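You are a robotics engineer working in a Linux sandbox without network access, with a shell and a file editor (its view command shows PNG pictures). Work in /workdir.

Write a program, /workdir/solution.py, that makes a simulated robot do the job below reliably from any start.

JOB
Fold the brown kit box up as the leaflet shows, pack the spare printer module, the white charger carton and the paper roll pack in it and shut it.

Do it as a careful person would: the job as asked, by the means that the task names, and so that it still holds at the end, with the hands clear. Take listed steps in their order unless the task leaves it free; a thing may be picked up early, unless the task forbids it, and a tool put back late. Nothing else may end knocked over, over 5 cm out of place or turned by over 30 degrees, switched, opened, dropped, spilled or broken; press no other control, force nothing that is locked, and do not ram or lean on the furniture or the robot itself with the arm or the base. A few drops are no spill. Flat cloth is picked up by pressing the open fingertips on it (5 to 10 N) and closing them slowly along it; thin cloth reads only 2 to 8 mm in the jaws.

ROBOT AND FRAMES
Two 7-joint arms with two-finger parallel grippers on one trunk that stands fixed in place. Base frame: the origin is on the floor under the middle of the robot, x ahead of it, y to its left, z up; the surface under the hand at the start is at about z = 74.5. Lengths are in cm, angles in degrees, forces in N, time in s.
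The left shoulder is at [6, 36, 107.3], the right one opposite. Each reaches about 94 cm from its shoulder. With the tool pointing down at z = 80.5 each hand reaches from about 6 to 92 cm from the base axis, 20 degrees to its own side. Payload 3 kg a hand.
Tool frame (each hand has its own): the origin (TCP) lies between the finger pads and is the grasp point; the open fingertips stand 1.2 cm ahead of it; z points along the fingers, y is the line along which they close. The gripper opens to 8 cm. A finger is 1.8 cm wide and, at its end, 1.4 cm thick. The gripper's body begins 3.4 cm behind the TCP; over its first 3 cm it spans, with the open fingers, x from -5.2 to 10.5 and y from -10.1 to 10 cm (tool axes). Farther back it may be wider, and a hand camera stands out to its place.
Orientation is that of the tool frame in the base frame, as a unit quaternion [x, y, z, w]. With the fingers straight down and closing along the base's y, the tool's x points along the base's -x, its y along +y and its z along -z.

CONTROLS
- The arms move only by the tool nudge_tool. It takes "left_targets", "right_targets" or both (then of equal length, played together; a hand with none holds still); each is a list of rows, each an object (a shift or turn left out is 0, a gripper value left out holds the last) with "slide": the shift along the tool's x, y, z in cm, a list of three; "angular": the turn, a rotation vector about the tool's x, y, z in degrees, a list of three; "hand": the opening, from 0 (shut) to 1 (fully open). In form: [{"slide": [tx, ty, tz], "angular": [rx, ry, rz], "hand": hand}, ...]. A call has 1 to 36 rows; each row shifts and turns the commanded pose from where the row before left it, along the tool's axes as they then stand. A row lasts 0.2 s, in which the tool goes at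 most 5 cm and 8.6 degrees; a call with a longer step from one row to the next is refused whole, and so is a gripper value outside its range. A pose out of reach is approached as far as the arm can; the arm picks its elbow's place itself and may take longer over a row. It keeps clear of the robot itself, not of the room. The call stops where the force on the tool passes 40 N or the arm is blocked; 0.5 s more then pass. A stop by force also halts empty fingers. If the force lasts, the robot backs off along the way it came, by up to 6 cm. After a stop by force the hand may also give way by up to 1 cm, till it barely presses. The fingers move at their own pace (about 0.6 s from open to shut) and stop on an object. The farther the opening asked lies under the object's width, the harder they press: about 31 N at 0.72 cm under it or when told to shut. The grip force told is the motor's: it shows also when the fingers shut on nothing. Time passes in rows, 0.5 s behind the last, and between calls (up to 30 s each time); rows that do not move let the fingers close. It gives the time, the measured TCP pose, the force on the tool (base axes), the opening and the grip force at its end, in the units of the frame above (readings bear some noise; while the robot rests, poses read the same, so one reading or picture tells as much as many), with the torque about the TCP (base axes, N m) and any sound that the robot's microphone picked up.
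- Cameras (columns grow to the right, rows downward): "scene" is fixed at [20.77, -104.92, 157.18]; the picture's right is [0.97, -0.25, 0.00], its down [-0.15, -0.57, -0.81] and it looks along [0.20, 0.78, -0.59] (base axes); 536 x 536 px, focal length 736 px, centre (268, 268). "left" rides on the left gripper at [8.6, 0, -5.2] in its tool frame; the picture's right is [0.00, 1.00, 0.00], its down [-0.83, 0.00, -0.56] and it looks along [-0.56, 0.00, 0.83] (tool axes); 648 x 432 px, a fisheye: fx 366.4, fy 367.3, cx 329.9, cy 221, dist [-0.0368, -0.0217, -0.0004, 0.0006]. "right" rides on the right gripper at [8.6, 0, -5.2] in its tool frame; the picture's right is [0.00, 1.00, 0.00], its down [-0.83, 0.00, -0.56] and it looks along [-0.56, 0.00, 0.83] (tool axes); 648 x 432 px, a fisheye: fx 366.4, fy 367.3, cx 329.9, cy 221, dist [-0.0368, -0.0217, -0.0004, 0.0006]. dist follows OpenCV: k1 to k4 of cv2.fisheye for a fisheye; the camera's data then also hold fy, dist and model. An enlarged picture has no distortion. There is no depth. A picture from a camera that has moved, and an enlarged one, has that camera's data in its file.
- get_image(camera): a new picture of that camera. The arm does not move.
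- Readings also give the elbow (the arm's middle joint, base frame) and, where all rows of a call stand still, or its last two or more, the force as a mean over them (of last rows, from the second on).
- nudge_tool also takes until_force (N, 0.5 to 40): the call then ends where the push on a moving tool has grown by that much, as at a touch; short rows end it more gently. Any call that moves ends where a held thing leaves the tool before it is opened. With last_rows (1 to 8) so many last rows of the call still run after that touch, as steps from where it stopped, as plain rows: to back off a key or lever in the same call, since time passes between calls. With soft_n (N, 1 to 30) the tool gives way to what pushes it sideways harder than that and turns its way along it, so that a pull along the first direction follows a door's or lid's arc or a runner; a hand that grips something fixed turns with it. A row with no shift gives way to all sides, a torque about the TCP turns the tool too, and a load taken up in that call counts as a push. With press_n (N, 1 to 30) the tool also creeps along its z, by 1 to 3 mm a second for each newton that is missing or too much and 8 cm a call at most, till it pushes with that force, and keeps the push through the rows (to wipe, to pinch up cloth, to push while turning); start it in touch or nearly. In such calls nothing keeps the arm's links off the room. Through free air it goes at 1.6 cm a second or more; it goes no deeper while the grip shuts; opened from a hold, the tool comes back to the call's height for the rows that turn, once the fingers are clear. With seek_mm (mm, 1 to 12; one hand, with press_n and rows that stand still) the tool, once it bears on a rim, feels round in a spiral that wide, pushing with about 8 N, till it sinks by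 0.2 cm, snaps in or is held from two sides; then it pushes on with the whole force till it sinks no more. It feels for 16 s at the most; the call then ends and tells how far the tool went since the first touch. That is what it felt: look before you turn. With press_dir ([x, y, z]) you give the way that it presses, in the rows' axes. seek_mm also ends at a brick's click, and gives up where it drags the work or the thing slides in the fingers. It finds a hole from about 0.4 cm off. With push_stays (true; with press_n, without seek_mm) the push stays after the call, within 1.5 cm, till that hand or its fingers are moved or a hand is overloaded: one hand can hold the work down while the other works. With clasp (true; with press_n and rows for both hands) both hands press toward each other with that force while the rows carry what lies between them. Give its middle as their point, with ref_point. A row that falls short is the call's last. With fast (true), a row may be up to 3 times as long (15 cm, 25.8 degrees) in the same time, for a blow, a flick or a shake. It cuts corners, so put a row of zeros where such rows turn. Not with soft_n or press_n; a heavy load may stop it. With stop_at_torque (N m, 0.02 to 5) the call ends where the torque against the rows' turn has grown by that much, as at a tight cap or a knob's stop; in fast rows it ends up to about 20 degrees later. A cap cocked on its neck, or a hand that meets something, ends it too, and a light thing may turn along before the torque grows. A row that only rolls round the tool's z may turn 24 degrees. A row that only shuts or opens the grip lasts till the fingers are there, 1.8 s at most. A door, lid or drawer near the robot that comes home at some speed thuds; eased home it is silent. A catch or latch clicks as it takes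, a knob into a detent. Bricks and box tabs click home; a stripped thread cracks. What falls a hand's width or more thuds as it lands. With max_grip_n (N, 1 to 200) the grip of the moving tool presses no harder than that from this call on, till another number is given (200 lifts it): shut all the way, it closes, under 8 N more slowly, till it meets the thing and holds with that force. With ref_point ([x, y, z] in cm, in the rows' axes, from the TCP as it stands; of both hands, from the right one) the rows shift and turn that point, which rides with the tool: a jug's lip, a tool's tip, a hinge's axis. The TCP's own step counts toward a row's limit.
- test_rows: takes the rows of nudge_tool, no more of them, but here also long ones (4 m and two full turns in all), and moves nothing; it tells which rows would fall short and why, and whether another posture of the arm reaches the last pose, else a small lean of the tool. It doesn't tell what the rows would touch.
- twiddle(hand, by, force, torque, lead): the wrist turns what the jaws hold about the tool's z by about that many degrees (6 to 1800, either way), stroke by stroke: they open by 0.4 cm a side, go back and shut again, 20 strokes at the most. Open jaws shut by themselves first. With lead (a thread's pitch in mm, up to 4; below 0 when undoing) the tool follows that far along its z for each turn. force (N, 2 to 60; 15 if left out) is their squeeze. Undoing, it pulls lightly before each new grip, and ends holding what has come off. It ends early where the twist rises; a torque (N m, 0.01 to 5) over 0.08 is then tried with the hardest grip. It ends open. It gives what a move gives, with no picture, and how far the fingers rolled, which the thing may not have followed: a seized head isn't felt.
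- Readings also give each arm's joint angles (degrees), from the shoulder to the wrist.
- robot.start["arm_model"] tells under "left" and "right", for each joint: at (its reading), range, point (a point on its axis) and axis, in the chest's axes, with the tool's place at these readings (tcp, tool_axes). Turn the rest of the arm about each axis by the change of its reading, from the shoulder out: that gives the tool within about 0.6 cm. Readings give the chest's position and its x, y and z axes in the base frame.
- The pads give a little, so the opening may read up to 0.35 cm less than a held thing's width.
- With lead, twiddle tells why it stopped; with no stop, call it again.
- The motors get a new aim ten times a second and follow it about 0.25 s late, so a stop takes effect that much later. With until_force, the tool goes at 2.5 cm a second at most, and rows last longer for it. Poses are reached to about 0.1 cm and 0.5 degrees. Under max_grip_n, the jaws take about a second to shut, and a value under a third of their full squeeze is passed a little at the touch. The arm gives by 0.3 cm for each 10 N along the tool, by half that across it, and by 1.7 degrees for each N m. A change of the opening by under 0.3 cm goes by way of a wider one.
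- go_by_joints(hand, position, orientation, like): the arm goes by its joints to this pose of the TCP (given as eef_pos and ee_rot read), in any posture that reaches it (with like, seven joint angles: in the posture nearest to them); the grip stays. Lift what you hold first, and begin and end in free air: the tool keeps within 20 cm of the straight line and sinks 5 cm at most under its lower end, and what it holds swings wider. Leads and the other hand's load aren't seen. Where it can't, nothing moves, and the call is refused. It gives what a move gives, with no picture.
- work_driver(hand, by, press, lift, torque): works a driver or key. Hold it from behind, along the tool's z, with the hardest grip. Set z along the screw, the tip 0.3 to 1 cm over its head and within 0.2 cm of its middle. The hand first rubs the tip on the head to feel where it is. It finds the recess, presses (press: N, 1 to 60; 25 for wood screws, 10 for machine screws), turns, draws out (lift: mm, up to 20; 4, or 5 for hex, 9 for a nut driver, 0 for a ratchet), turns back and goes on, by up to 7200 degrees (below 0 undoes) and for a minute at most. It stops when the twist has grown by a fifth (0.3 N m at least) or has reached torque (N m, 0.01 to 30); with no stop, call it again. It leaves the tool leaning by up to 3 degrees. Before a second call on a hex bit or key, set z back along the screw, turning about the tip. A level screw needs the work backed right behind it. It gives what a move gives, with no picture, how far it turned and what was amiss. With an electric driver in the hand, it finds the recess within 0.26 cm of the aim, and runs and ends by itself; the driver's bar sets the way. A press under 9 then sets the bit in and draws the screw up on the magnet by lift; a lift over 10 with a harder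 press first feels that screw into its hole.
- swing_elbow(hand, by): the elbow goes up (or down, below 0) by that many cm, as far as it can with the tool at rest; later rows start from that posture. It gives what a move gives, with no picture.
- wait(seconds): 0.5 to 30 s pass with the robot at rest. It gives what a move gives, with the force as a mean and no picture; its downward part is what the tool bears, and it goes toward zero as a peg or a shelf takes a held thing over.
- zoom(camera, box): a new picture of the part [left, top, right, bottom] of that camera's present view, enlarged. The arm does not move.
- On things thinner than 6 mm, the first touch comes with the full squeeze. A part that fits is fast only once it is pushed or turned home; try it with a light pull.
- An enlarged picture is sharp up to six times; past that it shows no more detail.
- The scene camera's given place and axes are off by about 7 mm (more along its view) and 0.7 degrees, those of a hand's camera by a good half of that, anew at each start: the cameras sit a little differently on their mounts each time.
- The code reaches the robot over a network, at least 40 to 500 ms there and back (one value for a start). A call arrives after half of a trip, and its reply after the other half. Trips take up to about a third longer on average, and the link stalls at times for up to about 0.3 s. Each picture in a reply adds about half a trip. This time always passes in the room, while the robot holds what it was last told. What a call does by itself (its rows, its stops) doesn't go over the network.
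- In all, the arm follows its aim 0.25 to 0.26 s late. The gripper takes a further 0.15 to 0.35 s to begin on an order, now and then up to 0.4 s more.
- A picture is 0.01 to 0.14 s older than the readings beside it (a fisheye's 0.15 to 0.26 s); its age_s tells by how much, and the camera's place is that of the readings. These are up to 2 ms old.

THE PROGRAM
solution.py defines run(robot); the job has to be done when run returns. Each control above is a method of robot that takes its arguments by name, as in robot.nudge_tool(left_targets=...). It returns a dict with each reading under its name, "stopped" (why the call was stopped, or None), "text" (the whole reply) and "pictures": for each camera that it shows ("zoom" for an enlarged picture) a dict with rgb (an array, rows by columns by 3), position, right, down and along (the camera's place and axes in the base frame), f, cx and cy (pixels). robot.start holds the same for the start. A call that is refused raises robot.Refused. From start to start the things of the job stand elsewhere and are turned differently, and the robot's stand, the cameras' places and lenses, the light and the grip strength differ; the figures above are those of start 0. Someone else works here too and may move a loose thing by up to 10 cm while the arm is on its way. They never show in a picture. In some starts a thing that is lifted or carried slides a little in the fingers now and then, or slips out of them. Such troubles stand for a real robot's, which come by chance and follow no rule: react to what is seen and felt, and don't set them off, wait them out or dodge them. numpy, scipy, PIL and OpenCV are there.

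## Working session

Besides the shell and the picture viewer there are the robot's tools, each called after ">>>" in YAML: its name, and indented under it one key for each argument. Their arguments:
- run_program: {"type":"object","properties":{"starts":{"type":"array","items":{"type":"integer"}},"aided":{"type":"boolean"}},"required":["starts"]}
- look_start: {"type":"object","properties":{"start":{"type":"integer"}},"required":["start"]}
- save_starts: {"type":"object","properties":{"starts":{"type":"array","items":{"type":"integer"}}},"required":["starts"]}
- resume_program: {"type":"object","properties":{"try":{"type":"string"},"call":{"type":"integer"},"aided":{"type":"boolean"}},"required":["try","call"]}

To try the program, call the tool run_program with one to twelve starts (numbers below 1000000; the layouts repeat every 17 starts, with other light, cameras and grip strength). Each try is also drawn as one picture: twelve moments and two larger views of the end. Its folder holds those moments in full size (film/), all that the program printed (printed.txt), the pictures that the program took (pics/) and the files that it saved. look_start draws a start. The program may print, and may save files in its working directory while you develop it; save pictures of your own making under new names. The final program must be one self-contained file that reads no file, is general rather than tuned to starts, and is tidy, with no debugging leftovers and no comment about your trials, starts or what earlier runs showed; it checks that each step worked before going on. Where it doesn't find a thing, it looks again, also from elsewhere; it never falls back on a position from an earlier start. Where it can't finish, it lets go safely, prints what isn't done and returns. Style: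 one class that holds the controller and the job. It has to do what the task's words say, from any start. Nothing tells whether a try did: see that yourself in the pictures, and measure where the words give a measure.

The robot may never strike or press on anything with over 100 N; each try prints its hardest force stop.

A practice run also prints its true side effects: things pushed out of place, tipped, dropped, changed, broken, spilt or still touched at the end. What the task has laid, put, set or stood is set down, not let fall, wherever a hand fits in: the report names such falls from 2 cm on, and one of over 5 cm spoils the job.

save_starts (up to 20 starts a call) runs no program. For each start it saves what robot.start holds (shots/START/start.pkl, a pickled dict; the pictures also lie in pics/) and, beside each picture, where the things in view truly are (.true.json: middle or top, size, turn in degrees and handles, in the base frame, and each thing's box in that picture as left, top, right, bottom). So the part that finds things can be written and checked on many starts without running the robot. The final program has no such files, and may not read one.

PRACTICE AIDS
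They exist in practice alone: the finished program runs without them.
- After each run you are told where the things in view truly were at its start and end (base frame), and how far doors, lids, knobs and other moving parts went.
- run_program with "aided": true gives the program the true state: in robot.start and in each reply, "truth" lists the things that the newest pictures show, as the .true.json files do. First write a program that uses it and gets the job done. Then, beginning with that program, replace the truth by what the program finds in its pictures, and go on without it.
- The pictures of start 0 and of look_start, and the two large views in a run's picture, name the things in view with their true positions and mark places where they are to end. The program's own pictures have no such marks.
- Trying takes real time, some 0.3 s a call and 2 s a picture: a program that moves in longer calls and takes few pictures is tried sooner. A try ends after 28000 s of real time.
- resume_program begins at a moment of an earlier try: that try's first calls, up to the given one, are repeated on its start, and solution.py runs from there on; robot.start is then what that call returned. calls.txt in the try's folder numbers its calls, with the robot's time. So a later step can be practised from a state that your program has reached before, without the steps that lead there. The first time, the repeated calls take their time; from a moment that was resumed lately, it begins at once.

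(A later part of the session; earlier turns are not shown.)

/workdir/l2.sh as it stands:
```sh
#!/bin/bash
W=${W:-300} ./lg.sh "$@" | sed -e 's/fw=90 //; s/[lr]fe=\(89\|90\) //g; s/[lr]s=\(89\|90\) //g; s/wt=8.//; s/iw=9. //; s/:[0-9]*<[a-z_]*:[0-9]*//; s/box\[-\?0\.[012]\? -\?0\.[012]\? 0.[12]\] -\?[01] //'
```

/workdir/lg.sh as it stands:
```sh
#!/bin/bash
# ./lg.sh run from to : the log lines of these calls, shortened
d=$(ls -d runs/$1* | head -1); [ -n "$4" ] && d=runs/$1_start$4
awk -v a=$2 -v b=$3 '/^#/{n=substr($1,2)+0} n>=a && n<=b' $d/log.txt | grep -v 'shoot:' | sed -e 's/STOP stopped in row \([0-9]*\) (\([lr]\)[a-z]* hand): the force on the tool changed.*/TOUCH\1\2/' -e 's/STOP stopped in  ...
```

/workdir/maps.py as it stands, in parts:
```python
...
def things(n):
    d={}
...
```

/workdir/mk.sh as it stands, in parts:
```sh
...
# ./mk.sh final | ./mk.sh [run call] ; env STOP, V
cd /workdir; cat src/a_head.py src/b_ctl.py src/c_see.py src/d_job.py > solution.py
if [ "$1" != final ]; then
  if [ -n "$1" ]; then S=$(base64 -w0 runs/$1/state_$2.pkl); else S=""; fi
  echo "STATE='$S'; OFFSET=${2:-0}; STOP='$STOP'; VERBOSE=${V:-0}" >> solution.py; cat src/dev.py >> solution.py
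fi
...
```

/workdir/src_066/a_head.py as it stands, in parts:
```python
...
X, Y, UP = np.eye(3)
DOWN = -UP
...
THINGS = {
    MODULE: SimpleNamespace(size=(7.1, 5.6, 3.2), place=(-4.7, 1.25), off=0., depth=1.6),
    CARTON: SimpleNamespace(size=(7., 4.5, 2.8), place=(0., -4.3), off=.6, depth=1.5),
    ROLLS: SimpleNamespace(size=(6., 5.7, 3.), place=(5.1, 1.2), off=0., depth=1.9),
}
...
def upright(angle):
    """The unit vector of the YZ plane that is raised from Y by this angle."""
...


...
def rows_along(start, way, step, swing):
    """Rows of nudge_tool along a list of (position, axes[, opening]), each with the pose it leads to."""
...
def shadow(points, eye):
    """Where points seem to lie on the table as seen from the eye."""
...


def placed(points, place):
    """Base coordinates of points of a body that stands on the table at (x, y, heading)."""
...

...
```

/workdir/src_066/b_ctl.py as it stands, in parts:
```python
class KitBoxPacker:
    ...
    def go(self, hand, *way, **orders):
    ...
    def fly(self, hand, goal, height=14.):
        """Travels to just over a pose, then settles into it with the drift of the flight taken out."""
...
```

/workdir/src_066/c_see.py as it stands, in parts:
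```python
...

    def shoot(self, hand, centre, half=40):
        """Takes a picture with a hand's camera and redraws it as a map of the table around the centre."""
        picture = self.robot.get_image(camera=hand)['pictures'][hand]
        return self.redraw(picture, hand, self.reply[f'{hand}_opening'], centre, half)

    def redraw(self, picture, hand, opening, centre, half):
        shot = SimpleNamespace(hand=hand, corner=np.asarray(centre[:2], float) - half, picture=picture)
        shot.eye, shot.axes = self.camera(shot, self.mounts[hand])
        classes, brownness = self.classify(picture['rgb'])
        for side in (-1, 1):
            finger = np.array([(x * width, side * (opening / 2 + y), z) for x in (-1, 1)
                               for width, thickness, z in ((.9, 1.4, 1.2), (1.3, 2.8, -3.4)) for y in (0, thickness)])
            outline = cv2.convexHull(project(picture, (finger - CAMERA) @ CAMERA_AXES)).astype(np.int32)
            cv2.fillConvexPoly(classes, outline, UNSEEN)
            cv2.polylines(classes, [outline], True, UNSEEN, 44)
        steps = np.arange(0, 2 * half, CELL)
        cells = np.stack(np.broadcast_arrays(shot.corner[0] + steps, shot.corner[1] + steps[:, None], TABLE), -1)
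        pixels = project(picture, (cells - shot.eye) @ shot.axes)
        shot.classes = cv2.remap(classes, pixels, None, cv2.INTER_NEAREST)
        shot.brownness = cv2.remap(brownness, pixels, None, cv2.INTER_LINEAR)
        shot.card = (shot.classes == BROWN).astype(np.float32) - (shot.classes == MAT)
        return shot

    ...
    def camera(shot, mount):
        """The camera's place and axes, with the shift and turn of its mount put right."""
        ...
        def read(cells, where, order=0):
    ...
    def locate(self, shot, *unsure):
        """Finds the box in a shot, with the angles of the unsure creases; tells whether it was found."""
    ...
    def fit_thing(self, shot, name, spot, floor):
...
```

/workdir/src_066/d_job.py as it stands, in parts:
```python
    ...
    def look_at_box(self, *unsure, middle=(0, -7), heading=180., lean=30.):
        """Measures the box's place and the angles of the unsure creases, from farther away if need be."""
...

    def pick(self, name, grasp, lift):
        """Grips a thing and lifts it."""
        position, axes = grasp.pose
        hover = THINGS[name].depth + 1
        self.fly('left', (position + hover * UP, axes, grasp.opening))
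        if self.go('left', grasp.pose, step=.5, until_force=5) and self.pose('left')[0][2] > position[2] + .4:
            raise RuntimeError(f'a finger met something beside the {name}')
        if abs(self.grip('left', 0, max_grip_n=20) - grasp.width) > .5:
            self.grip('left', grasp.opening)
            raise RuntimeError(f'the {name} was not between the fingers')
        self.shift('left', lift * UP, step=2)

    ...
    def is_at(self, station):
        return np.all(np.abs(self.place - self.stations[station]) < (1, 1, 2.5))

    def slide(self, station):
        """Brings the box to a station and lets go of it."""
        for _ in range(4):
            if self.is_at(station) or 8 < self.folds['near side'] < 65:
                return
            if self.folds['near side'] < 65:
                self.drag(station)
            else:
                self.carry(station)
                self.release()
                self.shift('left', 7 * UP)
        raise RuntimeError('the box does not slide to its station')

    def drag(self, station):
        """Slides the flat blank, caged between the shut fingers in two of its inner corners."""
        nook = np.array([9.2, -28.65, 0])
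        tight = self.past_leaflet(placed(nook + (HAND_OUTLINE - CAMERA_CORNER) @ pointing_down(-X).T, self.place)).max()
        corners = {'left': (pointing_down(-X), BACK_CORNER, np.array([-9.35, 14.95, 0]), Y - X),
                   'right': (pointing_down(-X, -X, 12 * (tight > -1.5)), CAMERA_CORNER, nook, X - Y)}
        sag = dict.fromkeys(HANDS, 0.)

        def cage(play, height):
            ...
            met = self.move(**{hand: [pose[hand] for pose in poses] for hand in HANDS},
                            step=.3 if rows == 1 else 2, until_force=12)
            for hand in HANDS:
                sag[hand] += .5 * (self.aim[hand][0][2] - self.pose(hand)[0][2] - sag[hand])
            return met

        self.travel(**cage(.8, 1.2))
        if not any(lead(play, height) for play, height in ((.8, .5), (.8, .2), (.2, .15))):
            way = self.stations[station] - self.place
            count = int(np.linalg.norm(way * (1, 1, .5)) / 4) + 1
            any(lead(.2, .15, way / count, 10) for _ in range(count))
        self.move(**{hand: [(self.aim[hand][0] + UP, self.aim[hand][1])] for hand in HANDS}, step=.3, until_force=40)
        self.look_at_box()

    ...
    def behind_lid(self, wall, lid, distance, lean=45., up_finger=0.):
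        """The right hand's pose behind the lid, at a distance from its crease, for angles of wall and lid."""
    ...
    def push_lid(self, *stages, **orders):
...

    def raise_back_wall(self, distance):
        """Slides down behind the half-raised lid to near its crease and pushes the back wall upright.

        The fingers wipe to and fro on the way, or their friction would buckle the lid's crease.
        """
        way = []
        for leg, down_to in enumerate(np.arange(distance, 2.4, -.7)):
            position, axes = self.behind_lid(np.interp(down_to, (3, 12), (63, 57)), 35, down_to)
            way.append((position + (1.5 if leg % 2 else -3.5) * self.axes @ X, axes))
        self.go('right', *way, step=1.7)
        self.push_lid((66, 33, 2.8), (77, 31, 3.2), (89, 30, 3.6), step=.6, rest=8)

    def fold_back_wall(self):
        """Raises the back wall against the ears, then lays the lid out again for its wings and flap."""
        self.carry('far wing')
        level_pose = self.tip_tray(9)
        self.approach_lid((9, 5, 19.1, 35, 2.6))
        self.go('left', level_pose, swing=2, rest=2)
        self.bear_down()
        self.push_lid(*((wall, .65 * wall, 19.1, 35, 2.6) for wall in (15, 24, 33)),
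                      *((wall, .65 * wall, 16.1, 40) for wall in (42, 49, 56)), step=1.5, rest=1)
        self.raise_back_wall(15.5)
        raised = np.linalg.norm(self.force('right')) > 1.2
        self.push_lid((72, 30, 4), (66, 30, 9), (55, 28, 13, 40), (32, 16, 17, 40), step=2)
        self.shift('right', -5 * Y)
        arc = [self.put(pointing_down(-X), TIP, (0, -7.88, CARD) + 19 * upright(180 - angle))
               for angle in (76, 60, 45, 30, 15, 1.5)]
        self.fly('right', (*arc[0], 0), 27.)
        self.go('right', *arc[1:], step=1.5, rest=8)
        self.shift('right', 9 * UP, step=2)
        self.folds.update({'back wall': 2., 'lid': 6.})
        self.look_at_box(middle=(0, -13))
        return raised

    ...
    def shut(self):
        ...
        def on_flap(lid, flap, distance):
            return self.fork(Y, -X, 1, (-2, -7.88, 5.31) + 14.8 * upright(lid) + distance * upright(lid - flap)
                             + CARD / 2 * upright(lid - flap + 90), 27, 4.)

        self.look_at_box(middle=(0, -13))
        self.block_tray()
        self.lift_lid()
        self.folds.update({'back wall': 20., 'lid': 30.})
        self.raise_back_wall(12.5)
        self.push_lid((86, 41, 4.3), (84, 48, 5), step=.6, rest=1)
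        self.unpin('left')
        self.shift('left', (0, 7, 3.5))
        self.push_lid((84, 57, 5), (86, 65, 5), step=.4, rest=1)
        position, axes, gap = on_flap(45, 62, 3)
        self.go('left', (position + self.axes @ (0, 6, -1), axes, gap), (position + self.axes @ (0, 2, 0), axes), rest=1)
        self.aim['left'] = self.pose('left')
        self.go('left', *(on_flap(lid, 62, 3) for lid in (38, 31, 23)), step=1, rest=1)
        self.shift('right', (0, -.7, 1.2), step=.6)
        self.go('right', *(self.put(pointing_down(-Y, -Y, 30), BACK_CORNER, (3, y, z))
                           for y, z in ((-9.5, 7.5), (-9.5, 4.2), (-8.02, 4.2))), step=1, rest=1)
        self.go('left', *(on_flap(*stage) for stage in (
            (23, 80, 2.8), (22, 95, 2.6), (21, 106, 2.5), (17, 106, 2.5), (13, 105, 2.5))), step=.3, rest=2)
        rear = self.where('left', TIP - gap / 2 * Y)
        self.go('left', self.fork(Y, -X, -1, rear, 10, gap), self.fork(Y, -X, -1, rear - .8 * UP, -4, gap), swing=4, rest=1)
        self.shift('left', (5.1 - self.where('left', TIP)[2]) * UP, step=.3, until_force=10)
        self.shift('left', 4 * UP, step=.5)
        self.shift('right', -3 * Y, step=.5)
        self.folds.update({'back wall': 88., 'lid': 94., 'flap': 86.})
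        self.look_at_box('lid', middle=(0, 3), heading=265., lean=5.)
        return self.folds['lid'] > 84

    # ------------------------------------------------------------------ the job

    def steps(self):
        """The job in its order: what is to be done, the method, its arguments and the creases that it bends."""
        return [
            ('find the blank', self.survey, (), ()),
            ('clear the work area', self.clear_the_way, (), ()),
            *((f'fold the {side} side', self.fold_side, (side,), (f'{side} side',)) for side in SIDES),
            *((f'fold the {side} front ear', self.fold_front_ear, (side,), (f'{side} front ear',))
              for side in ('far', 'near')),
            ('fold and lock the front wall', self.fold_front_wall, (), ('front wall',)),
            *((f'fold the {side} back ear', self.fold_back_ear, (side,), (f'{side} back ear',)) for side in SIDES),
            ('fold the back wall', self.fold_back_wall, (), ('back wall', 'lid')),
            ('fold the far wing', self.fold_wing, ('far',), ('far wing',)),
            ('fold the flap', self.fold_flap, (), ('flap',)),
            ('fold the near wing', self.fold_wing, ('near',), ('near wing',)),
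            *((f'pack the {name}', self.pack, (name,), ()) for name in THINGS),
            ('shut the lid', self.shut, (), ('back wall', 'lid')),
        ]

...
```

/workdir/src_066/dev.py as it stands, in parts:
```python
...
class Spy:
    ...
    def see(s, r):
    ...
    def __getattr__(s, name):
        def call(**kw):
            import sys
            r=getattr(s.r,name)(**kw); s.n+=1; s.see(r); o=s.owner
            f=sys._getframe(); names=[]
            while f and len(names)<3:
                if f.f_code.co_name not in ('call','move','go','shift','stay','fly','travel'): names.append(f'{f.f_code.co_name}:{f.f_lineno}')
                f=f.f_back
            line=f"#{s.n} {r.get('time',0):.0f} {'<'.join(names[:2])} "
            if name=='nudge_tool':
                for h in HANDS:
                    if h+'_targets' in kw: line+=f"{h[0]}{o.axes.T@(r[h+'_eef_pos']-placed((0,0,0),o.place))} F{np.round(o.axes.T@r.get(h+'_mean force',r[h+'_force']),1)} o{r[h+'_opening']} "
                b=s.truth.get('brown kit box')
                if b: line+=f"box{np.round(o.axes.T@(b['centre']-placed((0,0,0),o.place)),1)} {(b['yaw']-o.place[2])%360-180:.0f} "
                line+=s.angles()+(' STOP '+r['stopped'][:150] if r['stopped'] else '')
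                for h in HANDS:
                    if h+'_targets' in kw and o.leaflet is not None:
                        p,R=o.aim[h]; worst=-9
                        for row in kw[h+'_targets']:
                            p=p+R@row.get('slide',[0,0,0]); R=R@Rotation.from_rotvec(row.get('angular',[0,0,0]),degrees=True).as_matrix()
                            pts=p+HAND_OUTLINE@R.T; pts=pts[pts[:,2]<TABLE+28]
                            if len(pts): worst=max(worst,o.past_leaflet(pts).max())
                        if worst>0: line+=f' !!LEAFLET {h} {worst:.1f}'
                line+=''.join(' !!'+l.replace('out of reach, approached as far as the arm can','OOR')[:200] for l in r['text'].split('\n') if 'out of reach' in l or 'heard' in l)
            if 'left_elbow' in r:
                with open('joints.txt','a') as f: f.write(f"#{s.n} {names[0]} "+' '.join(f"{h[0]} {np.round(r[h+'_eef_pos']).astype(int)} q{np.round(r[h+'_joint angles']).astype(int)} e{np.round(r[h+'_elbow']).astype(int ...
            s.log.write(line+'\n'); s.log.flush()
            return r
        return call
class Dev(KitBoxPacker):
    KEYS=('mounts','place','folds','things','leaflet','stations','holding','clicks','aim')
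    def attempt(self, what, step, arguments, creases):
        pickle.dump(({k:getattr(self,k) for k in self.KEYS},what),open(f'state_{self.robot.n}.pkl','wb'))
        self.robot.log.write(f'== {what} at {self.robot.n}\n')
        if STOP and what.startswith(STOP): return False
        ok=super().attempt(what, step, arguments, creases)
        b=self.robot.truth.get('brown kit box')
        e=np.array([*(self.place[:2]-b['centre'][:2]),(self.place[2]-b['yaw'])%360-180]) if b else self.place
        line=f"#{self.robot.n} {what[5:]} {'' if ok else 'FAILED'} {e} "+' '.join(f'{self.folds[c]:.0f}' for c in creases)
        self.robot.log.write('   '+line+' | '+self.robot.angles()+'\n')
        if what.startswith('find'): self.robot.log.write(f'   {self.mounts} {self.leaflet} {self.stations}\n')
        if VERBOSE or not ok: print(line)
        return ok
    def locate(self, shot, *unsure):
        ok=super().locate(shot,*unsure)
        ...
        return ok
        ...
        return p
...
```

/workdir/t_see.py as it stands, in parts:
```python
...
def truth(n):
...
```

```bash
cd /workdir; python3 - <<'EOF'
p='src/d_job.py'; s=open(p).read()
def rep(a,b,n=1):
    global s
    assert s.count(a)>=1,a
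    s=s.replace(a,b)
a=s.index("    def raise_back_wall(self, distance):"); b=s.index("    def fold_back_wall(self):")
s=s[:a]+'''    def raise_back_wall(self, distance, *further):
        """Slides down behind the half-raised lid to near its crease and pushes the back wall upright.

        The fingers wipe to and fro on the way, or their friction would buckle the lid's crease.
        """
        stages = [(57, 35, distance), (58, 35, 10), (63, 35, 2.8), (77, 31, 3.2), (89, 30, 3.6), *further]
        rows = rows_along(self.aim['right'], [self.behind_lid(*stage) for stage in stages], .7, 8.)
        self.go('right', *((position + (1.5 if leg % 2 else -3.5) * self.axes @ X, axes)
                           for leg, (_, position, axes) in enumerate(rows)), rows[-1][1:], step=1.7, rest=4)

'''+s[b:]
rep('''        self.raise_back_wall(12.5)
        self.push_lid((86, 41, 4.3), (84, 48, 5), step=.6, rest=1)
''','''        self.raise_back_wall(12.5, (89, 43, 5))
''')
rep('''        self.push_lid((84, 57, 5), (86, 65, 5), step=.4, rest=1)
        position, axes, gap = on_flap(45, 62, 3)
        self.go('left', (position + self.axes @ (0, 6, -1), axes, gap), (position + self.axes @ (0, 2, 0), axes), rest=1)
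''','''        self.push_lid((88, 53, 5), (88, 63, 5), step=.4, rest=1)
        position, axes, gap = on_flap(45, 62, 3)
        self.go('left', (position + self.axes @ (-2, 8, -1), axes, gap), (position + self.axes @ (-4, 7, 9), axes), rest=2)
        self.folds.update({'back wall': 89., 'lid': 60.})
        if not self.locate(self.shoot('left', self.place), 'lid') or self.folds['lid'] < 30:
            raise RuntimeError('the lid is not seen leaning over the tray')
        self.push_lid((88, 63, 5), step=.4, rest=1)
        position, axes, gap = on_flap(45, 62, 3)
        self.go('left', (position + self.axes @ (0, 2, 0), axes), rest=1)
''')
rep("        return self.folds['lid'] > 84\n","        return self.folds['back wall'] + self.folds['lid'] > 176\n")
rep("self.look_at_box('lid', middle=(0, 3), heading=265., lean=5.)","self.look_at_box('lid', middle=(0, 3), heading=265., lean=5.)")
rep("< (1, 1, 2.5))","< (1.3, 1.3, 3))")
rep('''        for _ in range(4):
            if self.is_at(station) or 8 < self.folds['near side'] < 65:
                return
            if self.folds['near side'] < 65:
                self.drag(station)
''','''        goal = self.stations[station].copy()
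        for _ in range(5):
            if self.is_at(station) or 8 < self.folds['near side'] < 65:
                return
            if self.folds['near side'] < 65:
                self.drag(goal)
                goal += np.clip(self.stations[station] - self.place, (-1, -1, -2), (1, 1, 2))
''')
rep("    def drag(self, station):","    def drag(self, goal):")
rep("way = self.stations[station] - self.place\n            count","way = goal - self.place\n            count")
# hover check
rep('''        self.fly('left', (position + hover * UP, axes, grasp.opening))
''','''        self.fly('left', (position + hover * UP, axes, grasp.opening))
        if np.any(np.abs(self.shift_of(name, self.things[name], 0.)) > (.7, .7, 9)):
            raise RuntimeError(f'the {name} is no longer where it was seen')
''')
rep('''    def pick(self, name, grasp, lift):''','''    def shift_of(self, name, place, floor):
        """How far a thing at the left fingers, its bottom at this height, is from a place."""
        height = THINGS[name].size[2]
        shot = self.shoot('left', place, 16, floor + height)
        seen = self.fit_thing(shot, name, shadow(placed(height / 2 * DOWN, place), shot.eye), -height)
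        if seen is None:
            return np.full(3, np.inf)
        return np.array([*(seen - place)[:2], (seen[2] - place[2] + 90) % 180 - 90])

    def pick(self, name, grasp, lift):''')
open(p,'w').write(s)
p='src/c_see.py'; s=open(p).read()
a=s.index("    def shoot("); b=s.index("        classes, brownness = self.classify")
s=s[:a]+'''    def shoot(self, hand, centre, half=40, height=0.):
        """Takes a picture with a hand's camera and redraws it as a map of the table around the centre.

        With a height, the map is of the plane that far over the table, which then stands in for it.
        """
        picture = self.robot.get_image(camera=hand)['pictures'][hand]
        opening = self.reply[f'{hand}_opening']
        shot = SimpleNamespace(hand=hand, corner=np.asarray(centre[:2], float) - half, picture=picture)
        shot.eye, shot.axes = self.camera(shot, self.mounts[hand])
        shot.eye[2] -= height
'''+s[b:]
open(p,'w').write(s)
p='src/dev.py'; s=open(p).read()
rep("            r=getattr(s.r,name)(**kw); s.n+=1; s.see(r); o=s.owner\n","""            r=getattr(s.r,name)(**kw); s.n+=1; old=dict(s.truth); s.see(r); o=s.owner; extra=''
            for t in r.get('truth',[]):
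                if 'now' in t or t['name'] not in old or 'centre' not in t or 'inside' in t['name']: continue
                d=np.subtract(t['centre'],old[t['name']]['centre'])
                if 'left_eef_pos' in r and any(k in t['name'] for k in THINGS) and np.linalg.norm(np.subtract(r['left_eef_pos'],t['centre']))<4 and r['left_gripper_force']>5:
                    extra+=f" HELD{np.round(Rotation.from_quat(r['left_ee_rot']).inv().apply(np.subtract(t['centre'],r['left_eef_pos'])),1)}t{t['tilt']}"
                elif np.linalg.norm(d)>(.5 if 'box' not in t['name'] else 2.5): extra+=f" MOVED {t['name'][-8:]}{np.round(d,1)}t{t.get('tilt')}"
""")
rep("s.log.write(line+'\\n'); s.log.flush()","s.log.write(line+extra+'\\n'); s.log.flush()")
rep("    def steps(self):","""    def shift_of(self, name, place, floor):
        d=super().shift_of(name,place,floor); t=[t for k,t in self.robot.truth.items() if name in k]
        self.robot.log.write(f"   shift {name} {d} true {[np.round(x['centre'][:2]-place[:2],2) for x in t]}\\n")
        return d
    def steps(self):""")
rep("'holding','clicks'","'holding','pinning','clicks'")
open(p,'w').write(s)
EOF
cat > rep.sh <<'EOF'
#!/bin/bash
# ./rep.sh RUN : notable lines of each start of a run
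for d in runs/$1_start*; do echo "--- $d"; grep -h 'passed its limit\|blocked\|!!LEAF\|OOR\|MOVED\|locate False\|FAILED' $d/log.txt | sed -e 's/ [lr]\[[^]]*\] F\[[^]]*\] o[0-9.]*//g; s/ [a-z]*=-\?[0-9]*//g; s/:[0-9]*<\([a-z_]*\):[0-9]*/<\1/; s/STOP stopped in row \([0-9]*\) (\([lr]\)[a-z]* hand): the force on the tool passed its limit at \([0-9]*\) N[^!M]*/FS\2\3 /; s/STOP stopped[^!M]*/touch /; s/  */ /g; s/box\[[^]]*\] -\?[0-9]*//' | cut -c1-${W:-130}; done
EOF
chmod +x rep.sh; grep -n "redraw" t_*.py | head -3; ./mk.sh
```

```text
t_see.py:22:    t0=time.time(); r=k.redraw(load(fs[0]),'right',8,(52,-22),45); l=k.redraw(load(fs[1]),'left',8,(52,5),40); t1=time.time()
t_see.py:30:            if np.linalg.norm(c-T[nm]['centre'][:2])<2: e=err(k.find_thing(k.redraw(p,'left',8,c,22),m,c),T[nm])
```

>>> run_program:
  starts: [4,5,6,7]
  aided: true

```text
start 4: the program ran to its end; ended at 805 s after 343 calls; force stops 2, the hardest at 40 N; side effects: none; picture: runs/068_start4/film.png
truly, at the start (base frame, cm): brown kit box middle [41.2, -12.5, 74.6], turned 163.0 degrees; spare printer module middle [60.2, 15.9, 76.1], turned -143.0 degrees; brown kit box inside top [41.2, -12.6, 74.8], turned 163.0 degrees; white charger carton middle [46.8, 19.5, 75.9], turned 86.0 degrees; paper roll pack middle [37.7, 16.5, 76.0], turned -37.0 degrees; leaflet middle [76.4, -18.3, 87.8], turned -87.0 degrees; brown kit box left side middle [52.9, -16.0, 74.6], turned to 0.0 degrees (shut 90.0, open 0.0); brown kit box left back ear middle [49.9, -26.0, 74.6], turned to 0.0 degrees (shut 90.0, open 0.0); brown kit box left front ear middle [55.9, -5.9, 74.6], turned to -0.0 degrees (shut 90.0, open 0.0); brown kit box left lid wing middle [45.9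, -35.6, 74.6], turned to 0.0 degrees (shut 90.0, open 0.0); brown kit box back wall middle [38.2, -22.5, 74.6], turned to -0.0 degrees (shut 90.0, open 0.0); brown kit box front wall middle [44.2, -2.4, 74.6], turned to -0.0 degrees (shut 90.0, open 0.0); brown kit box wall top middle [45.1, 0.3, 74.6], turned to -0.0 degrees (shut 90.0, open 0.0); marker pen middle [81.8, 22.0, 75.4], turned 160.0 degrees; brown kit box lid middle [35.3, -32.0, 74.6], turned to -0.0 degrees (shut 90.0, open 0.0); brown kit box inner wall middle [45.9, 3.0, 74.6], turned to -0.0 degrees (shut 90.0, open 0.0)
truly, at the end (base frame, cm): brown kit box middle [50.1, -1.4, 74.6], turned 178.0 degrees; spare printer module middle [45.3, 0.0, 76.4], turned 176.0 degrees; brown kit box wall top middle [50.4, 6.2, 79.8], turned to 85.2 degrees (shut 90.0, open 0.0); long card divider middle [44.8, -70.5, 77.0], turned 0.0 degrees; brown kit box front wall middle [50.4, 6.6, 77.2], turned to 89.5 degrees (shut 90.0, open 0.0); brown kit box inner wall middle [50.4, 5.9, 77.3], turned to 94.0 degrees (shut 90.0, open 0.0); brown kit box lid flap middle [50.4, 5.4, 77.1], turned to 85.4 degrees (shut 90.0, open 0.0); short card divider middle [44.8, -75.0, 77.0], turned 0.0 degrees; divider holder middle [44.8, -75.0, 75.4], turned -90.0 degrees; brown kit box lid middle [50.1, -2.1, 79.5], turned to 94.4 degrees (shut 90.0, open 0.0); brown kit box right side middle [40.5, -1.0, 77.2], turned to 89.6 degrees (shut 90.0, open 0.0); brown kit box right lid wing middle [41.0, -1.5, 77.5], turned to 92.0 degrees (shut 90.0, open 0.0); short card divider middle [44.8, -79.5, 77.0], turned 0.0 degrees; brown kit box left side middle [59.8, -1.7, 77.2], turned to 90.1 degrees (shut 90.0, open 0.0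)
truly, parts that move: brown kit box left side turns from 90 (shut) to 0 (open) degrees: 0 at the start, 0 to 152.7 on the way, 90.1 at the end; brown kit box left back ear turns from 90 (shut) to 0 (open) degrees: 0 at the start, -50.1 to 151.2 on the way, 89.5 at the end; brown kit box left front ear turns from 90 (shut) to 0 (open) degrees: -0 at the start, -51.6 to 154.7 on the way, 89.6 at the end; brown kit box left lid wing turns from 90 (shut) to 0 (open) degrees: 0 at the start, 0 to 163.7 on the way, 92.3 at the end; brown kit box back wall turns from 90 (shut) to 0 (open) degrees: -0 at the start, -6.3 to 90.5 on the way, 87.7 at the end; brown kit box front wall turns from 90 (shut) to 0 (open) degrees: -0 at the start, -0 to 90.5 on the way, 89.5 at the end; brown kit box wall top turns from 90 (shut) to 0 (open) degrees: -0 at the start, -0 to 97.7 on the way, 85.2 at the end; brown kit box lid turns from 90 (shut) to 0 (open) degrees: -0 at the start, -0.6 to 94.4 on the way, 94.4 at the end
The box is folded, packed and shut.

start 5: the program ran to its end; ended at 815 s after 344 calls; force stops 0; side effects: none; picture: runs/068_start5/film.png
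truly, at the start (base frame, cm): brown kit box middle [48.4, -15.5, 74.6], turned -179.0 degrees; spare printer module middle [61.4, 11.8, 76.1], turned -77.0 degrees; brown kit box inside top [48.4, -15.6, 74.8], turned -179.0 degrees; white charger carton middle [47.5, 15.0, 75.9], turned 87.0 degrees; paper roll pack middle [49.7, 26.7, 76.0], turned 41.0 degrees; brown kit box back wall middle [48.6, -25.9, 74.6], turned to -0.0 degrees (shut 90.0, open 0.0); brown kit box right back ear middle [36.4, -26.2, 74.6], turned to 0.0 degrees (shut 90.0, open 0.0); brown kit box right side middle [36.1, -15.8, 74.6], turned to 0.0 degrees (shut 90.0, open 0.0); brown kit box lid middle [48.9, -35.9, 74.6], turned to 0.0 degrees (shut 90.0, open 0.0); brown kit box left back ear middle [60.8, -25.6, 74.6], turned to 0.0 degrees (shut 90.0, open 0.0); brown kit box left side middle [60.6, -15.1, 74.6], turned to 0.0 degrees (shut 90.0, open 0.0); brown kit box right lid wing middle [37.7, -36.5, 74.6], turned to 0.0 degrees (shut 90.0, open 0.0); brown kit box front wall middle [48.1, -5.0, 74.6], turned to -0.0 degrees (shut 90.0, open 0.0); brown kit box left lid wing middle [60.0, -35.9, 74.6], turned to 0.0 degrees (shut 90.0, open 0.0); brown kit box right front ear middle [35.9, -5.3, 74.6], turned to -0.0 degrees (shut 90.0, open 0.0); brown kit box wall top middle [48.0, -2.1, 74.6], turned to -0.0 degrees (shut 90.0, open 0.0)
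truly, at the end (base frame, cm): brown kit box middle [50.2, -1.4, 74.6], turned 177.0 degrees; spare printer module middle [45.7, 0.1, 76.4], turned -3.0 degrees; brown kit box wall top middle [50.7, 6.2, 79.8], turned to 85.1 degrees (shut 90.0, open 0.0); brown kit box right front ear middle [44.0, 6.5, 77.2], turned to 89.6 degrees (shut 90.0, open 0.0); long card divider middle [49.8, -70.5, 77.0], turned 0.0 degrees; brown kit box front wall middle [50.7, 6.5, 77.2], turned to 89.5 degrees (shut 90.0, open 0.0); brown kit box inner wall middle [50.7, 5.8, 77.3], turned to 94.1 degrees (shut 90.0, open 0.0); brown kit box lid flap middle [50.6, 5.3, 77.3], turned to 86.0 degrees (shut 90.0, open 0.0); short card divider middle [49.8, -75.0, 77.0], turned 0.0 degrees; divider holder middle [49.8, -75.0, 75.4], turned -90.0 degrees; brown kit box right side middle [40.6, -0.9, 77.2], turned to 89.5 degrees (shut 90.0, open 0.0); brown kit box lid middle [50.2, -2.1, 79.6], turned to 93.7 degrees (shut 90.0, open 0.0); brown kit box right lid wing middle [41.1, -1.3, 77.6], turned to 93.3 degrees (shut 90.0, open 0.0); short card divider middle [49.8, -79.5, 77.0], turned 0.0 degrees; brown kit box left side middle [59.9, -2.0, 77.2], turned to 89.5 degrees (shut 90.0, open 0.0)
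truly, parts that move: brown kit box back wall turns from 90 (shut) to 0 (open) degrees: -0 at the start, -12.4 to 90.5 on the way, 87.6 at the end; brown kit box right back ear turns from 90 (shut) to 0 (open) degrees: 0 at the start, -45.7 to 149.6 on the way, 89.5 at the end; brown kit box right side turns from 90 (shut) to 0 (open) degrees: 0 at the start, 0 to 151 on the way, 89.5 at the end; brown kit box lid turns from 90 (shut) to 0 (open) degrees: 0 at the start, -0.6 to 93.7 on the way, 93.7 at the end; brown kit box left back ear turns from 90 (shut) to 0 (open) degrees: 0 at the start, -53.5 to 149.1 on the way, 89.5 at the end; brown kit box left side turns from 90 (shut) to 0 (open) degrees: 0 at the start, 0 to 153.6 on the way, 89.5 at the end; brown kit box right lid wing turns from 90 (shut) to 0 (open) degrees: 0 at the start, 0 to 166.3 on the way, 93.3 at the end; brown kit box front wall turns from 90 (shut) to 0 (open) degrees: -0 at the start, -0 to 90.5 on the way, 89.5 at the end
The box is folded, packed and shut.

start 6: the program ran to its end; ended at 183 s after 98 calls; force stops 0; side effects: none; picture: runs/068_start6/film.png
truly, at the start (base frame, cm): brown kit box middle [43.1, -12.7, 74.6], turned 168.0 degrees; spare printer module middle [67.7, -6.2, 76.1], turned 168.0 degrees; brown kit box inside top [43.1, -12.9, 74.8], turned 168.0 degrees; white charger carton middle [51.5, 12.8, 75.9], turned -51.0 degrees; paper roll pack middle [37.4, 15.2, 76.0], turned -96.0 degrees; brown kit box left back ear middle [52.8, -25.5, 74.6], turned to 0.0 degrees (shut 90.0, open 0.0); brown kit box back wall middle [40.8, -23.0, 74.6], turned to -0.0 degrees (shut 90.0, open 0.0); brown kit box left lid wing middle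 [49.5, -35.4, 74.6], turned to 0.0 degrees (shut 90.0, open 0.0); brown kit box lid middle [38.7, -32.7, 74.6], turned to -0.0 degrees (shut 90.0, open 0.0); brown kit box left side middle [55.0, -15.4, 74.6], turned to 0.0 degrees (shut 90.0, open 0.0); marker pen middle [86.8, 12.0, 75.4], turned 160.0 degrees; brown kit box lid flap middle [36.7, -42.0, 74.6], turned to 0.0 degrees (shut 90.0, open 0.0); brown kit box right back ear middle [28.9, -20.3, 74.6], turned to 0.0 degrees (shut 90.0, open 0.0); brown kit box inner wall middle [46.6, 3.1, 74.6], turned to -0.0 degrees (shut 90.0, open 0.0); brown kit box right lid wing middle [27.7, -30.6, 74.6], turned to 0.0 degrees (shut 90.0, open 0.0); brown kit box right side middle [31.2, -10.1, 74.6], turned to -0.0 degrees (shut 90.0, open 0.0)
truly, at the end (base frame, cm): brown kit box middle [43.1, -12.7, 74.6], turned 168.0 degrees; spare printer module middle [67.7, -6.2, 76.1], turned 168.0 degrees; brown kit box inside top [43.1, -12.9, 74.8], turned 168.0 degrees; white charger carton middle [59.9, 14.9, 75.9], turned 0.0 degrees; paper roll pack middle [37.7, 17.0, 76.0], turned -90.0 degrees; brown kit box lid flap middle [36.7, -42.0, 74.6], turned to 0.0 degrees (shut 90.0, open 0.0); brown kit box left lid wing middle [49.5, -35.4, 74.6], turned to 0.0 degrees (shut 90.0, open 0.0); brown kit box lid middle [38.7, -32.7, 74.6], turned to -0.0 degrees (shut 90.0, open 0.0); brown kit box right lid wing middle [27.7, -30.6, 74.6], turned to 0.0 degrees (shut 90.0, open 0.0); brown kit box left back ear middle [52.8, -25.5, 74.6], turned to 0.0 degrees (shut 90.0, open 0.0); brown kit box back wall middle [40.8, -23.0, 74.6], turned to -0.0 degrees (shut 90.0, open 0.0); brown kit box inner wall middle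 [46.6, 3.1, 74.6], turned to -0.0 degrees (shut 90.0, open 0.0); brown kit box wall top middle [46.0, 0.3, 74.6], turned to -0.0 degrees (shut 90.0, open 0.0); long card divider middle [49.8, -80.5, 77.0], turned 0.0 degrees; brown kit box right back ear middle [28.9, -20.3, 74.6], turned to 0.0 degrees (shut 90.0, open 0.0); brown kit box right front ear middle [33.4, 0.1, 74.6], turned to -0.0 degrees (shut 90.0, open 0.0)
truly, parts that move: brown kit box left back ear turns from 90 (shut) to 0 (open) degrees: 0 at the start, 0 to 0 on the way, 0 at the end; brown kit box back wall turns from 90 (shut) to 0 (open) degrees: -0 at the start, -0 to -0 on the way, -0 at the end; brown kit box left lid wing turns from 90 (shut) to 0 (open) degrees: 0 at the start, 0 to 0 on the way, 0 at the end; brown kit box lid turns from 90 (shut) to 0 (open) degrees: -0 at the start, -0 to -0 on the way, -0 at the end; brown kit box left side turns from 90 (shut) to 0 (open) degrees: 0 at the start, 0 to 0 on the way, 0 at the end; brown kit box lid flap turns from 90 (shut) to 0 (open) degrees: 0 at the start, 0 to 0 on the way, 0 at the end; brown kit box right back ear turns from 90 (shut) to 0 (open) degrees: 0 at the start, 0 to 0 on the way, 0 at the end; brown kit box inner wall turns from 90 (shut) to 0 (open) degrees: -0 at the start, -0 to -0 on the way, -0 at the end
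clear the work area: the charger carton is no longer where it was seen
clear the work area: the printer module is no longer where it was seen
clear the work area: the printer module is no longer where it was seen
clear the work area: the printer module is no longer where it was seen
#97  the work area FAILED [-0.   -0.05 -0.19] 
Not done: clear the work area; fold the near side; fold the far side; fold the far front ear; fold the near front ear; fold and lock the front wall; fold the near back ear; fold the far back ear; fold the back wall; fold the far wing; fold the flap; fold the near wing; pack the printer module; pack the charger carton; pack the paper roll pack; shut the lid.

start 7: the program crashed; ended at 939 s after 386 calls; force stops 1, the hardest at 40 N; side effects: kit box roll is still touched; picture: runs/068_start7/film.png
truly, at the start (base frame, cm): brown kit box middle [55.0, -20.4, 74.6], turned 153.0 degrees; spare printer module middle [61.0, 24.9, 76.1], turned 99.0 degrees; brown kit box inside top [54.9, -20.5, 74.8], turned 153.0 degrees; white charger carton middle [54.7, 6.5, 75.9], turned 115.0 degrees; paper roll pack middle [44.6, 7.9, 76.0], turned 88.0 degrees; brown kit box right side middle [44.1, -14.8, 74.6], turned to 0.0 degrees (shut 90.0, open 0.0); brown kit box right back ear middle [39.3, -24.0, 74.6], turned to 0.0 degrees (shut 90.0, open 0.0); brown kit box back wall middle [50.1, -29.7, 74.6], turned to -0.0 degrees (shut 90.0, open 0.0); brown kit box right front ear middle [48.9, -5.4, 74.6], turned to -0.0 degrees (shut 90.0, open 0.0); brown kit box front wall middle [59.8, -11.1, 74.6], turned to -0.0 degrees (shut 90.0, open 0.0); brown kit box right lid wing middle [35.5, -33.7, 74.6], turned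 to 0.0 degrees (shut 90.0, open 0.0); brown kit box lid middle [45.6, -38.5, 74.6], turned to -0.0 degrees (shut 90.0, open 0.0); brown kit box wall top middle [61.1, -8.5, 74.6], turned to -0.0 degrees (shut 90.0, open 0.0); brown kit box left side middle [65.8, -26.0, 74.6], turned to 0.0 degrees (shut 90.0, open 0.0); brown kit box left back ear middle [61.0, -35.2, 74.6], turned to 0.0 degrees (shut 90.0, open 0.0); brown kit box inner wall middle [62.4, -6.0, 74.6], turned to -0.0 degrees (shut 90.0, open 0.0)
truly, at the end (base frame, cm): brown kit box middle [49.9, -1.9, 74.7], turned 176.0 degrees; spare printer module middle [45.1, -0.1, 76.4], turned 176.0 degrees; brown kit box lid flap middle [49.3, -10.0, 94.4], turned to 56.9 degrees (shut 90.0, open 0.0); brown kit box wall top middle [50.5, 5.7, 79.8], turned to 89.3 degrees (shut 90.0, open 0.0); brown kit box inner wall middle [50.4, 5.3, 77.3], turned to 89.9 degrees (shut 90.0, open 0.0); brown kit box front wall middle [50.5, 6.0, 77.2], turned to 89.4 degrees (shut 90.0, open 0.0); brown kit box right side middle [40.3, -1.2, 77.2], turned to 89.1 degrees (shut 90.0, open 0.0); brown kit box lid middle [49.2, -12.5, 86.0], turned to 44.3 degrees (shut 90.0, open 0.0); brown kit box left lid wing middle [58.4, -11.2, 86.2], turned to 93.3 degrees (shut 90.0, open 0.0); brown kit box right back ear middle [42.5, -9.1, 77.3], turned to 86.4 degrees (shut 90.0, open 0.0); brown kit box left side middle [59.6, -2.6, 77.3], turned to 89.8 degrees (shut 90.0, open 0.0); brown kit box right lid wing middle [40.2, -9.9, 86.2], turned to 92.8 degrees (shut 90.0, open 0.0); brown kit box back wall middle [49.2, -11.4, 76.7], turned to 49.9 degrees (shut 90.0, open 0.0); leaflet middle [83.9, -28.2, 87.8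], turned -103.0 degrees
truly, parts that move: brown kit box right side turns from 90 (shut) to 0 (open) degrees: 0 at the start, -0.7 to 153.9 on the way, 89.1 at the end; brown kit box right back ear turns from 90 (shut) to 0 (open) degrees: 0 at the start, -55.8 to 147.7 on the way, 86.4 at the end; brown kit box back wall turns from 90 (shut) to 0 (open) degrees: -0 at the start, -11.4 to 90.5 on the way, 49.9 at the end; brown kit box right front ear turns from 90 (shut) to 0 (open) degrees: -0 at the start, -52.7 to 152.5 on the way, 89.6 at the end; brown kit box front wall turns from 90 (shut) to 0 (open) degrees: -0 at the start, -0 to 90.5 on the way, 89.4 at the end; brown kit box right lid wing turns from 90 (shut) to 0 (open) degrees: 0 at the start, 0 to 165.5 on the way, 92.8 at the end; brown kit box lid turns from 90 (shut) to 0 (open) degrees: -0 at the start, -0.6 to 77.8 on the way, 44.3 at the end; brown kit box wall top turns from 90 (shut) to 0 (open) degrees: -0 at the start, -0 to 98 on the way, 89.3 at the end
shut the lid: stopped in row 6 (left hand): the held thing left the tool; the commanded pose is now the measured one
shut the lid: the box is not to be seen
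shut the lid: stopped in row 16 (left hand): the force on the tool passed its limit at 40 N (the readings are from after the stop); the commanded pose is now the measured one
Traceback (most recent call last):
  File "solution.py", line 1387, in run
    job.work()
    ~~~~~~~~^^
  File "solution.py", line 1296, in work
    while steps and self.attempt(*steps[0]):
                    ~~~~~~~~~~~~^^^^^^^^^^^
  File "solution.py", line 1358, in attempt
    ok=super().attempt(what, step, arguments, creases)
  File "solution.py", line 1276, in attempt
    if step(*arguments):
       ~~~~^^^^^^^^^^^^
  File "solution.py", line 1222, in shut
    self.lift_lid()
    ~~~~~~~~~~~~~^^
  File "solution.py", line 1210, in lift_lid
    self.push_lid(*((*angles, 14.8, 35, .2) for angles in ((15, 22), (30, 27), (43, 32), (56, 38))
    ~~~~~~~~~~~~~^^^^^^^^^^^^^^^^^^^^^^^^^^^^^^^^^^^^^^^^^^^^^^^^^^^^^^^^^^^^^^^^^^^^^^^^^^^^^^^^^
  File "solution.py", line 1083, in push_lid
    self.go('right', *(self.behind_lid(*stage) for stage in stages), **orders)
    ~~~~~~~^^^^^^^^^^^^^^^^^^^^^^^^^^^^^^^^^^^^^^^^^^^^^^^^^^^^^^^^^^^^^^^^^^^
  File "solution.py", line 253, in go
    return self.move(**{hand: list(way)}, **orders)
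           ~~~~~~~~~^^^^^^^^^^^^^^^^^^^^^^^^^^^^^^^
  File "solution.py", line 219, in move
    way += [({}, *way[-1][1:])] * (count - len(way))
                  ~~~^^^^
IndexError: list index out of range
```

```bash
cd /workdir; ./rep.sh 068; grep -h '   shift ' runs/068*/log.txt | sed 's/  */ /g; s/array//' | cut -c1-90
```

```text
--- runs/068_start4
#9 0 shoot<survey MOVED divider[0. 4.5 0. ]t0
#12 25 look<look_for_things  MOVED divider[0. 4.5 0. ]t0
#13 0 shoot<look MOVED divider[0. 4.5 0. ]t0
#35 65 lead:843<<genexpr>:853  FSr40 
#69 143 carry<slide  MOVED divider[0. 4.5 0. ]t0
#73 152 carry<slide  MOVED kit box[-1.2 -6.6 0. ]t0
#95 202 unpin<fold_side  FSl40 
#187 433 carry<fold_back_wall  MOVED kit box[0.5 8. 0. ]t0
#229 542 carry<fold_flap  MOVED kit box[7.1 5.9 0. ]t0
--- runs/068_start5
#9 0 shoot<survey MOVED divider[0. 4.5 0. ]t0
#12 26 look<look_for_things  MOVED divider[0. 4.5 0. ]t0
#13 0 shoot<look MOVED divider[0. 4.5 0. ]t0
#27 55 look<look_for_things  MOVED divider[0. 4.5 0. ]t0
#28 0 shoot<look MOVED divider[0. 4.5 0. ]t0
#34 68 lead:843<<genexpr>:853  MOVED kit box[-2. 1.8 0. ]t0
#35 70 lead:843<<genexpr>:853  MOVED kit box[-2. 1.8 0. ]t0
#37 75 look<look_at_box  MOVED kit box[0.4 4.9 0.9]t4
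 locate False [ 42. -10. -5.] share 0.45 
#45 88 lead:843<<genexpr>:853  MOVED kit box[-1. -2.4 -0.8]t0
#46 90 lead:843<<genexpr>:853  MOVED kit box[-1.6 -2.9 0. ]t0
#71 151 carry<slide  MOVED divider[0. 4.5 0. ]t0
#75 160 carry<slide  MOVED kit box[ 0.5 -5.4 0. ]t0
#189 440 carry<fold_back_wall  MOVED kit box[0.4 8.1 0. ]t0
#231 552 carry<fold_flap  MOVED kit box[7. 6. 0.]t0
--- runs/068_start6
#35 68 pick<clear_the_way  MOVED r carton[ 7.2 -0.5 0. ]t0
#36 69 pick<clear_the_way  MOVED r carton[ 1.6 -0.1 0. ]t0
 #97 the work area FAILED [-0. -0.05 -0.19] | 
--- runs/068_start7
#49 99 lead:843<<genexpr>:853  MOVED kit box[-1.9 2.2 0. ]t0
#50 102 lead:843<<genexpr>:853  MOVED kit box[-2.2 2.2 0.1]t0
#51 104 lead:843<<genexpr>:853  MOVED kit box[-2. 2.2 0. ]t0
#52 107 lead:843<<genexpr>:853  MOVED kit box[-2.1 2.2 -0.1]t0
#89 194 carry<slide  MOVED kit box[-0.6 -6. 0. ]t0
#203 483 carry<fold_back_wall  MOVED kit box[-0.6 8.2 0.1]t0
#244 597 carry<fold_flap  MOVED kit box[5.9 6. 0.1]t0
 locate False [49.59 -6.83 -4.15] share 0.00
 locate False [49.59 -6.83 -4.15] share 0.47
 locate False [49.59 -6.83 -4.15] share 0.27
 locate False [49.5 -5.28 -4.16] share 0.62
 locate False [49.5 -5.28 -4.16] share 0.62
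#372 906 carry<slide  FSl40 
 shift printer module [-0.04 -0.23 -6.74] true [([ 0.14, -0.01])]
 shift charger carton [ 0.07 -0.04 -2.28] true [([ 0.09, -0.04])]
 shift paper roll pack [-0.06 0.15 -0.85] true [([0.11, 0.23])]
 shift printer module [-0.14 0.1 -0.98] true [([-0.12, -0.08])]
 shift printer module [-0.07 0.23 -0.02] true [([ 0.1 , -0.14])]
 shift charger carton [-0.03 0.2 0.81] true [([ 0.03, -0.02])]
 shift paper roll pack [ 0.18 -0.1 0.6 ] true [([-0.05, 0.08])]
 shift paper roll pack [0.15 0.1 1.75] true [([-0.12, 0.18])]
 shift charger carton [inf inf inf] true [([ 8.78, -0.45])]
 shift charger carton [ 0.13 -0.14 0.76] true [([-0.04, 0.02])]
 shift printer module [ 4.05 -1.99 -22.08] true [([-0.12, 0.19])]
 shift printer module [ 3.63 -1.91 -30.44] true [([-0.11, 0.19])]
 shift printer module [ 3.52 -1.8 -24.13] true [([-0.17, 0.18])]
 shift paper roll pack [0.26 0.03 0.09] true [([-0.16, 0.14])]
 shift charger carton [-0.08 -0.14 -2.41] true [([-0.06, 0.15])]
 shift printer module [-0.12 0.11 -0.62] true [([0.04, 0.23])]
 shift charger carton [ 0.23 0.04 -1.71] true [([-0.05, 0.21])]
 shift paper roll pack [ 0.15 0. -0.66] true [([-0.22, 0.2 ])]
```

```bash
cd /workdir; ./l2.sh 068 32 38 5; echo; ./l2.sh 068 33 37 4; echo; grep -n 'held thing' runs/068_start7/log.txt | cut -c1-30;  W=200 ./l2.sh 068 345 360 7
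```

```text
#32 62 lead:843<<genexpr>:850 l[-10.54 15.11 1.38] F[-0.1 -0.2 0.4] o0.0 r[10.38 -28.6 1.34] F[0. 0. 0.] o0.0 
#33 65 lead:843<<genexpr>:853 l[-10.63 15.13 1.31] F[-0.3 0.5 -0.4] o0.0 r[10.43 -28.77 1.39] F[1.5 -0.6 2.2] o0.0 box[0.9 -0.1 0.2] -1 
#34 68 lead:843<<genexpr>:853 l[-10.62 15.18 1.3] F[-1. 1.2 -0.2] o0.0 r[10.41 -28.73 1.29] F[0.7 -2.2 0.1] o0.0 box[1. -0.1 0.2] -1 MOVED kit box[-2. 1.8 0.]t0
#35 70 lead:843<<genexpr>:853 l[-10.54 15.16 1.46] F[-1.2 1.6 0.2] o0.0 r[10.52 -28.65 1.33] F[0.9 -2.7 0.5] o0.0 box[1.1 -0. 0.2] -1 rfe=2 MOVED kit box[-2. 1.8 0.]t0
#36 72 drag l[-10.57 15.11 2.44] F[-1.1 1.1 0.1] o0.0 r[10.42 -28.71 2.34] F[1.1 -1.4 -0.4] o0.0 box[1. -0. 0.2] -1 bw=2 l=2 rfe=10
#37 75 look l[-1.75 40.04 25.87] F[0.4 0.3 0.] o0.0 r[2.42 -6.74 29.23] F[-0.5 0.5 0.6] o8.0 box[1. 4.9 1.1] -5 bw=2 iw=1 lbe=1 l=2 rbe=1 rfe=9 rs=1 wt=2 MOVED kit box[0.4 4.9 0.9]t4
 locate False [42. -10. -5.] share 0.45 

#33 62 lead:843<<genexpr>:850 l[-10.93 15.61 1.39] F[-0.5 0.1 0.1] o0.02 r[10.96 -29.27 1.42] F[-0.9 -0.5 0.2] o0.0 llw=1
#34 63 lead:843<<genexpr>:850 l[-10.35 15.07 1.35] F[-0.4 0.2 0.2] o0.02 r[10.29 -28.57 1.36] F[-0.9 0.5 0.7] o0.0 llw=1
#35 65 lead:843<<genexpr>:853 l[-10.41 15.17 1.27] F[-0.3 -0.5 0.7] o0.02 r[8.95 -29.41 1.26] F[-1. -0.1 0.4] o0.28 box[-1.3 -0.5 0.2] -5 FORCESTOP8r
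#36 66 drag l[-10.27 15.1 2.23] F[-1. -1.8 0.6] o0.02 r[9. -29.26 2.3] F[-0.7 -0.1 -0.7] o0.0 box[-1.2 -0.6 0.2] -5 rfe=1
#37 70 look l[-2.09 39.38 25.65] F[-0.1 0.4 0.4] o0.02 r[2.46 -6.37 29.03] F[-0.2 0.2 0.1] o7.95 box[-1.2 -0.6 0.2] -5 rfe=1

428:#349 852 shut:1244<attempt
#345 841 shut l[-2.09 7.11 11.39] F[0.5 0. 1.1] o3.99 bw=90 lbe=90 llw=94 l=65 lf=66 rbe=90 rlw=94 
#346 842 shut r[3.14 -5.81 10.13] F[0.4 0.4 -0.1] o6.01 bw=90 lbe=90 llw=94 l=65 lf=66 rbe=90 rlw=94 
#347 846 shut r[3.05 -9.83 4.8] F[1.5 -0.2 0.4] o6.01 bw=90 lbe=90 llw=94 l=65 lf=66 rbe=90 rlw=94 
#348 850 shut l[-2.01 5.47 8.79] F[-6.1 1.8 19.5] o4.11 bw=86 fw=89 lbe=89 llw=94 l=78 lf=90 rbe=89 rlw=93 
#349 852 shut l[-2.03 5.21 9.41] F[0. 0.9 5.3] o3.98 bw=86 fw=89 lbe=89 llw=94 l=78 lf=90 rbe=89 rlw=93  STOP stopped in row
#350 854 unpin l[-1.95 5.33 10.38] F[0.6 0.7 1.2] o3.99 bw=86 fw=89 lbe=89 llw=93 l=74 lf=71 rbe=89 rlw=93 
#351 855 unpin r[3.09 -9.81 5.76] F[0.4 -2. -1.7] o6.01 bw=86 fw=89 lbe=89 llw=93 l=74 lf=72 rbe=89 rlw=93 
#352 860 let_go l[-8.74 31.36 25.86] F[-0.1 0.1 -0.] o3.97 r[-2.7 -46.57 25.61] F[-0.4 -0.1 0.1] o6.01 bw=86 lbe=89 llw=93 l=44 lf=57 rbe
#353 863 look l[-8.23 31.23 26.01] F[0.1 0.2 -0.] o3.97 r[2.02 -6.74 29.16] F[0.1 0.4 0.6] o7.98 bw=50 lbe=88 llw=93 l=44 lf=57 rbe=86
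#354 865 untwist 
 locate True [49.59 -6.83 -4.15] share 0.70 fw=91 bw=93 l=76 f=-15 ns=91 nw=96 nbe=88 nfe=89 fs=92 fw=96 fbe=88 ffe=89
#356 869 look l[-8.25 36.33 26.06] F[-0.4 -0.2 0.1] o3.97 r[2.08 -12.83 29.36] F[0. -0.5 -0.2] o7.98 box[-0. 4.8 0.1] 0 bw=50 lbe=88 llw=93 l=44 lf=57 rbe=
 locate False [49.59 -6.83 -4.15] share 0.00 fw=91 bw=93 l=76 f=-15 ns=91 nw=96 nbe=88 nfe=89 fs=92 fw=96 fbe=88 ffe=89
#358 872 look l[-8.24 36.31 25.95] F[-0.1 0.1 0.3] o3.97 r[1.35 -12.14 36.83] F[0.2 -0. 0.2] o7.98 box[-0. 4.8 0.1] 0 bw=50 lbe=88 llw=93 l=44 lf=57 rbe=86
 locate False [49.59 -6.83 -4.15] share 0.47 fw=91 bw=93 l=76 f=-15 ns=91 nw=96 nbe=88 nfe=89 fs=92 fw=96 fbe=88 ffe=89
#360 877 look l[-8.15 36.41 26.05] F[-0.1 -0.1 0.] o3.97 r[0.98 -13.59 41.18] F[-0.3 -0. 0.1] o7.98 box[-0. 4.8 0.1] 0 bw=50 lbe=88 llw=93 l=44 lf=57 rbe=8
```

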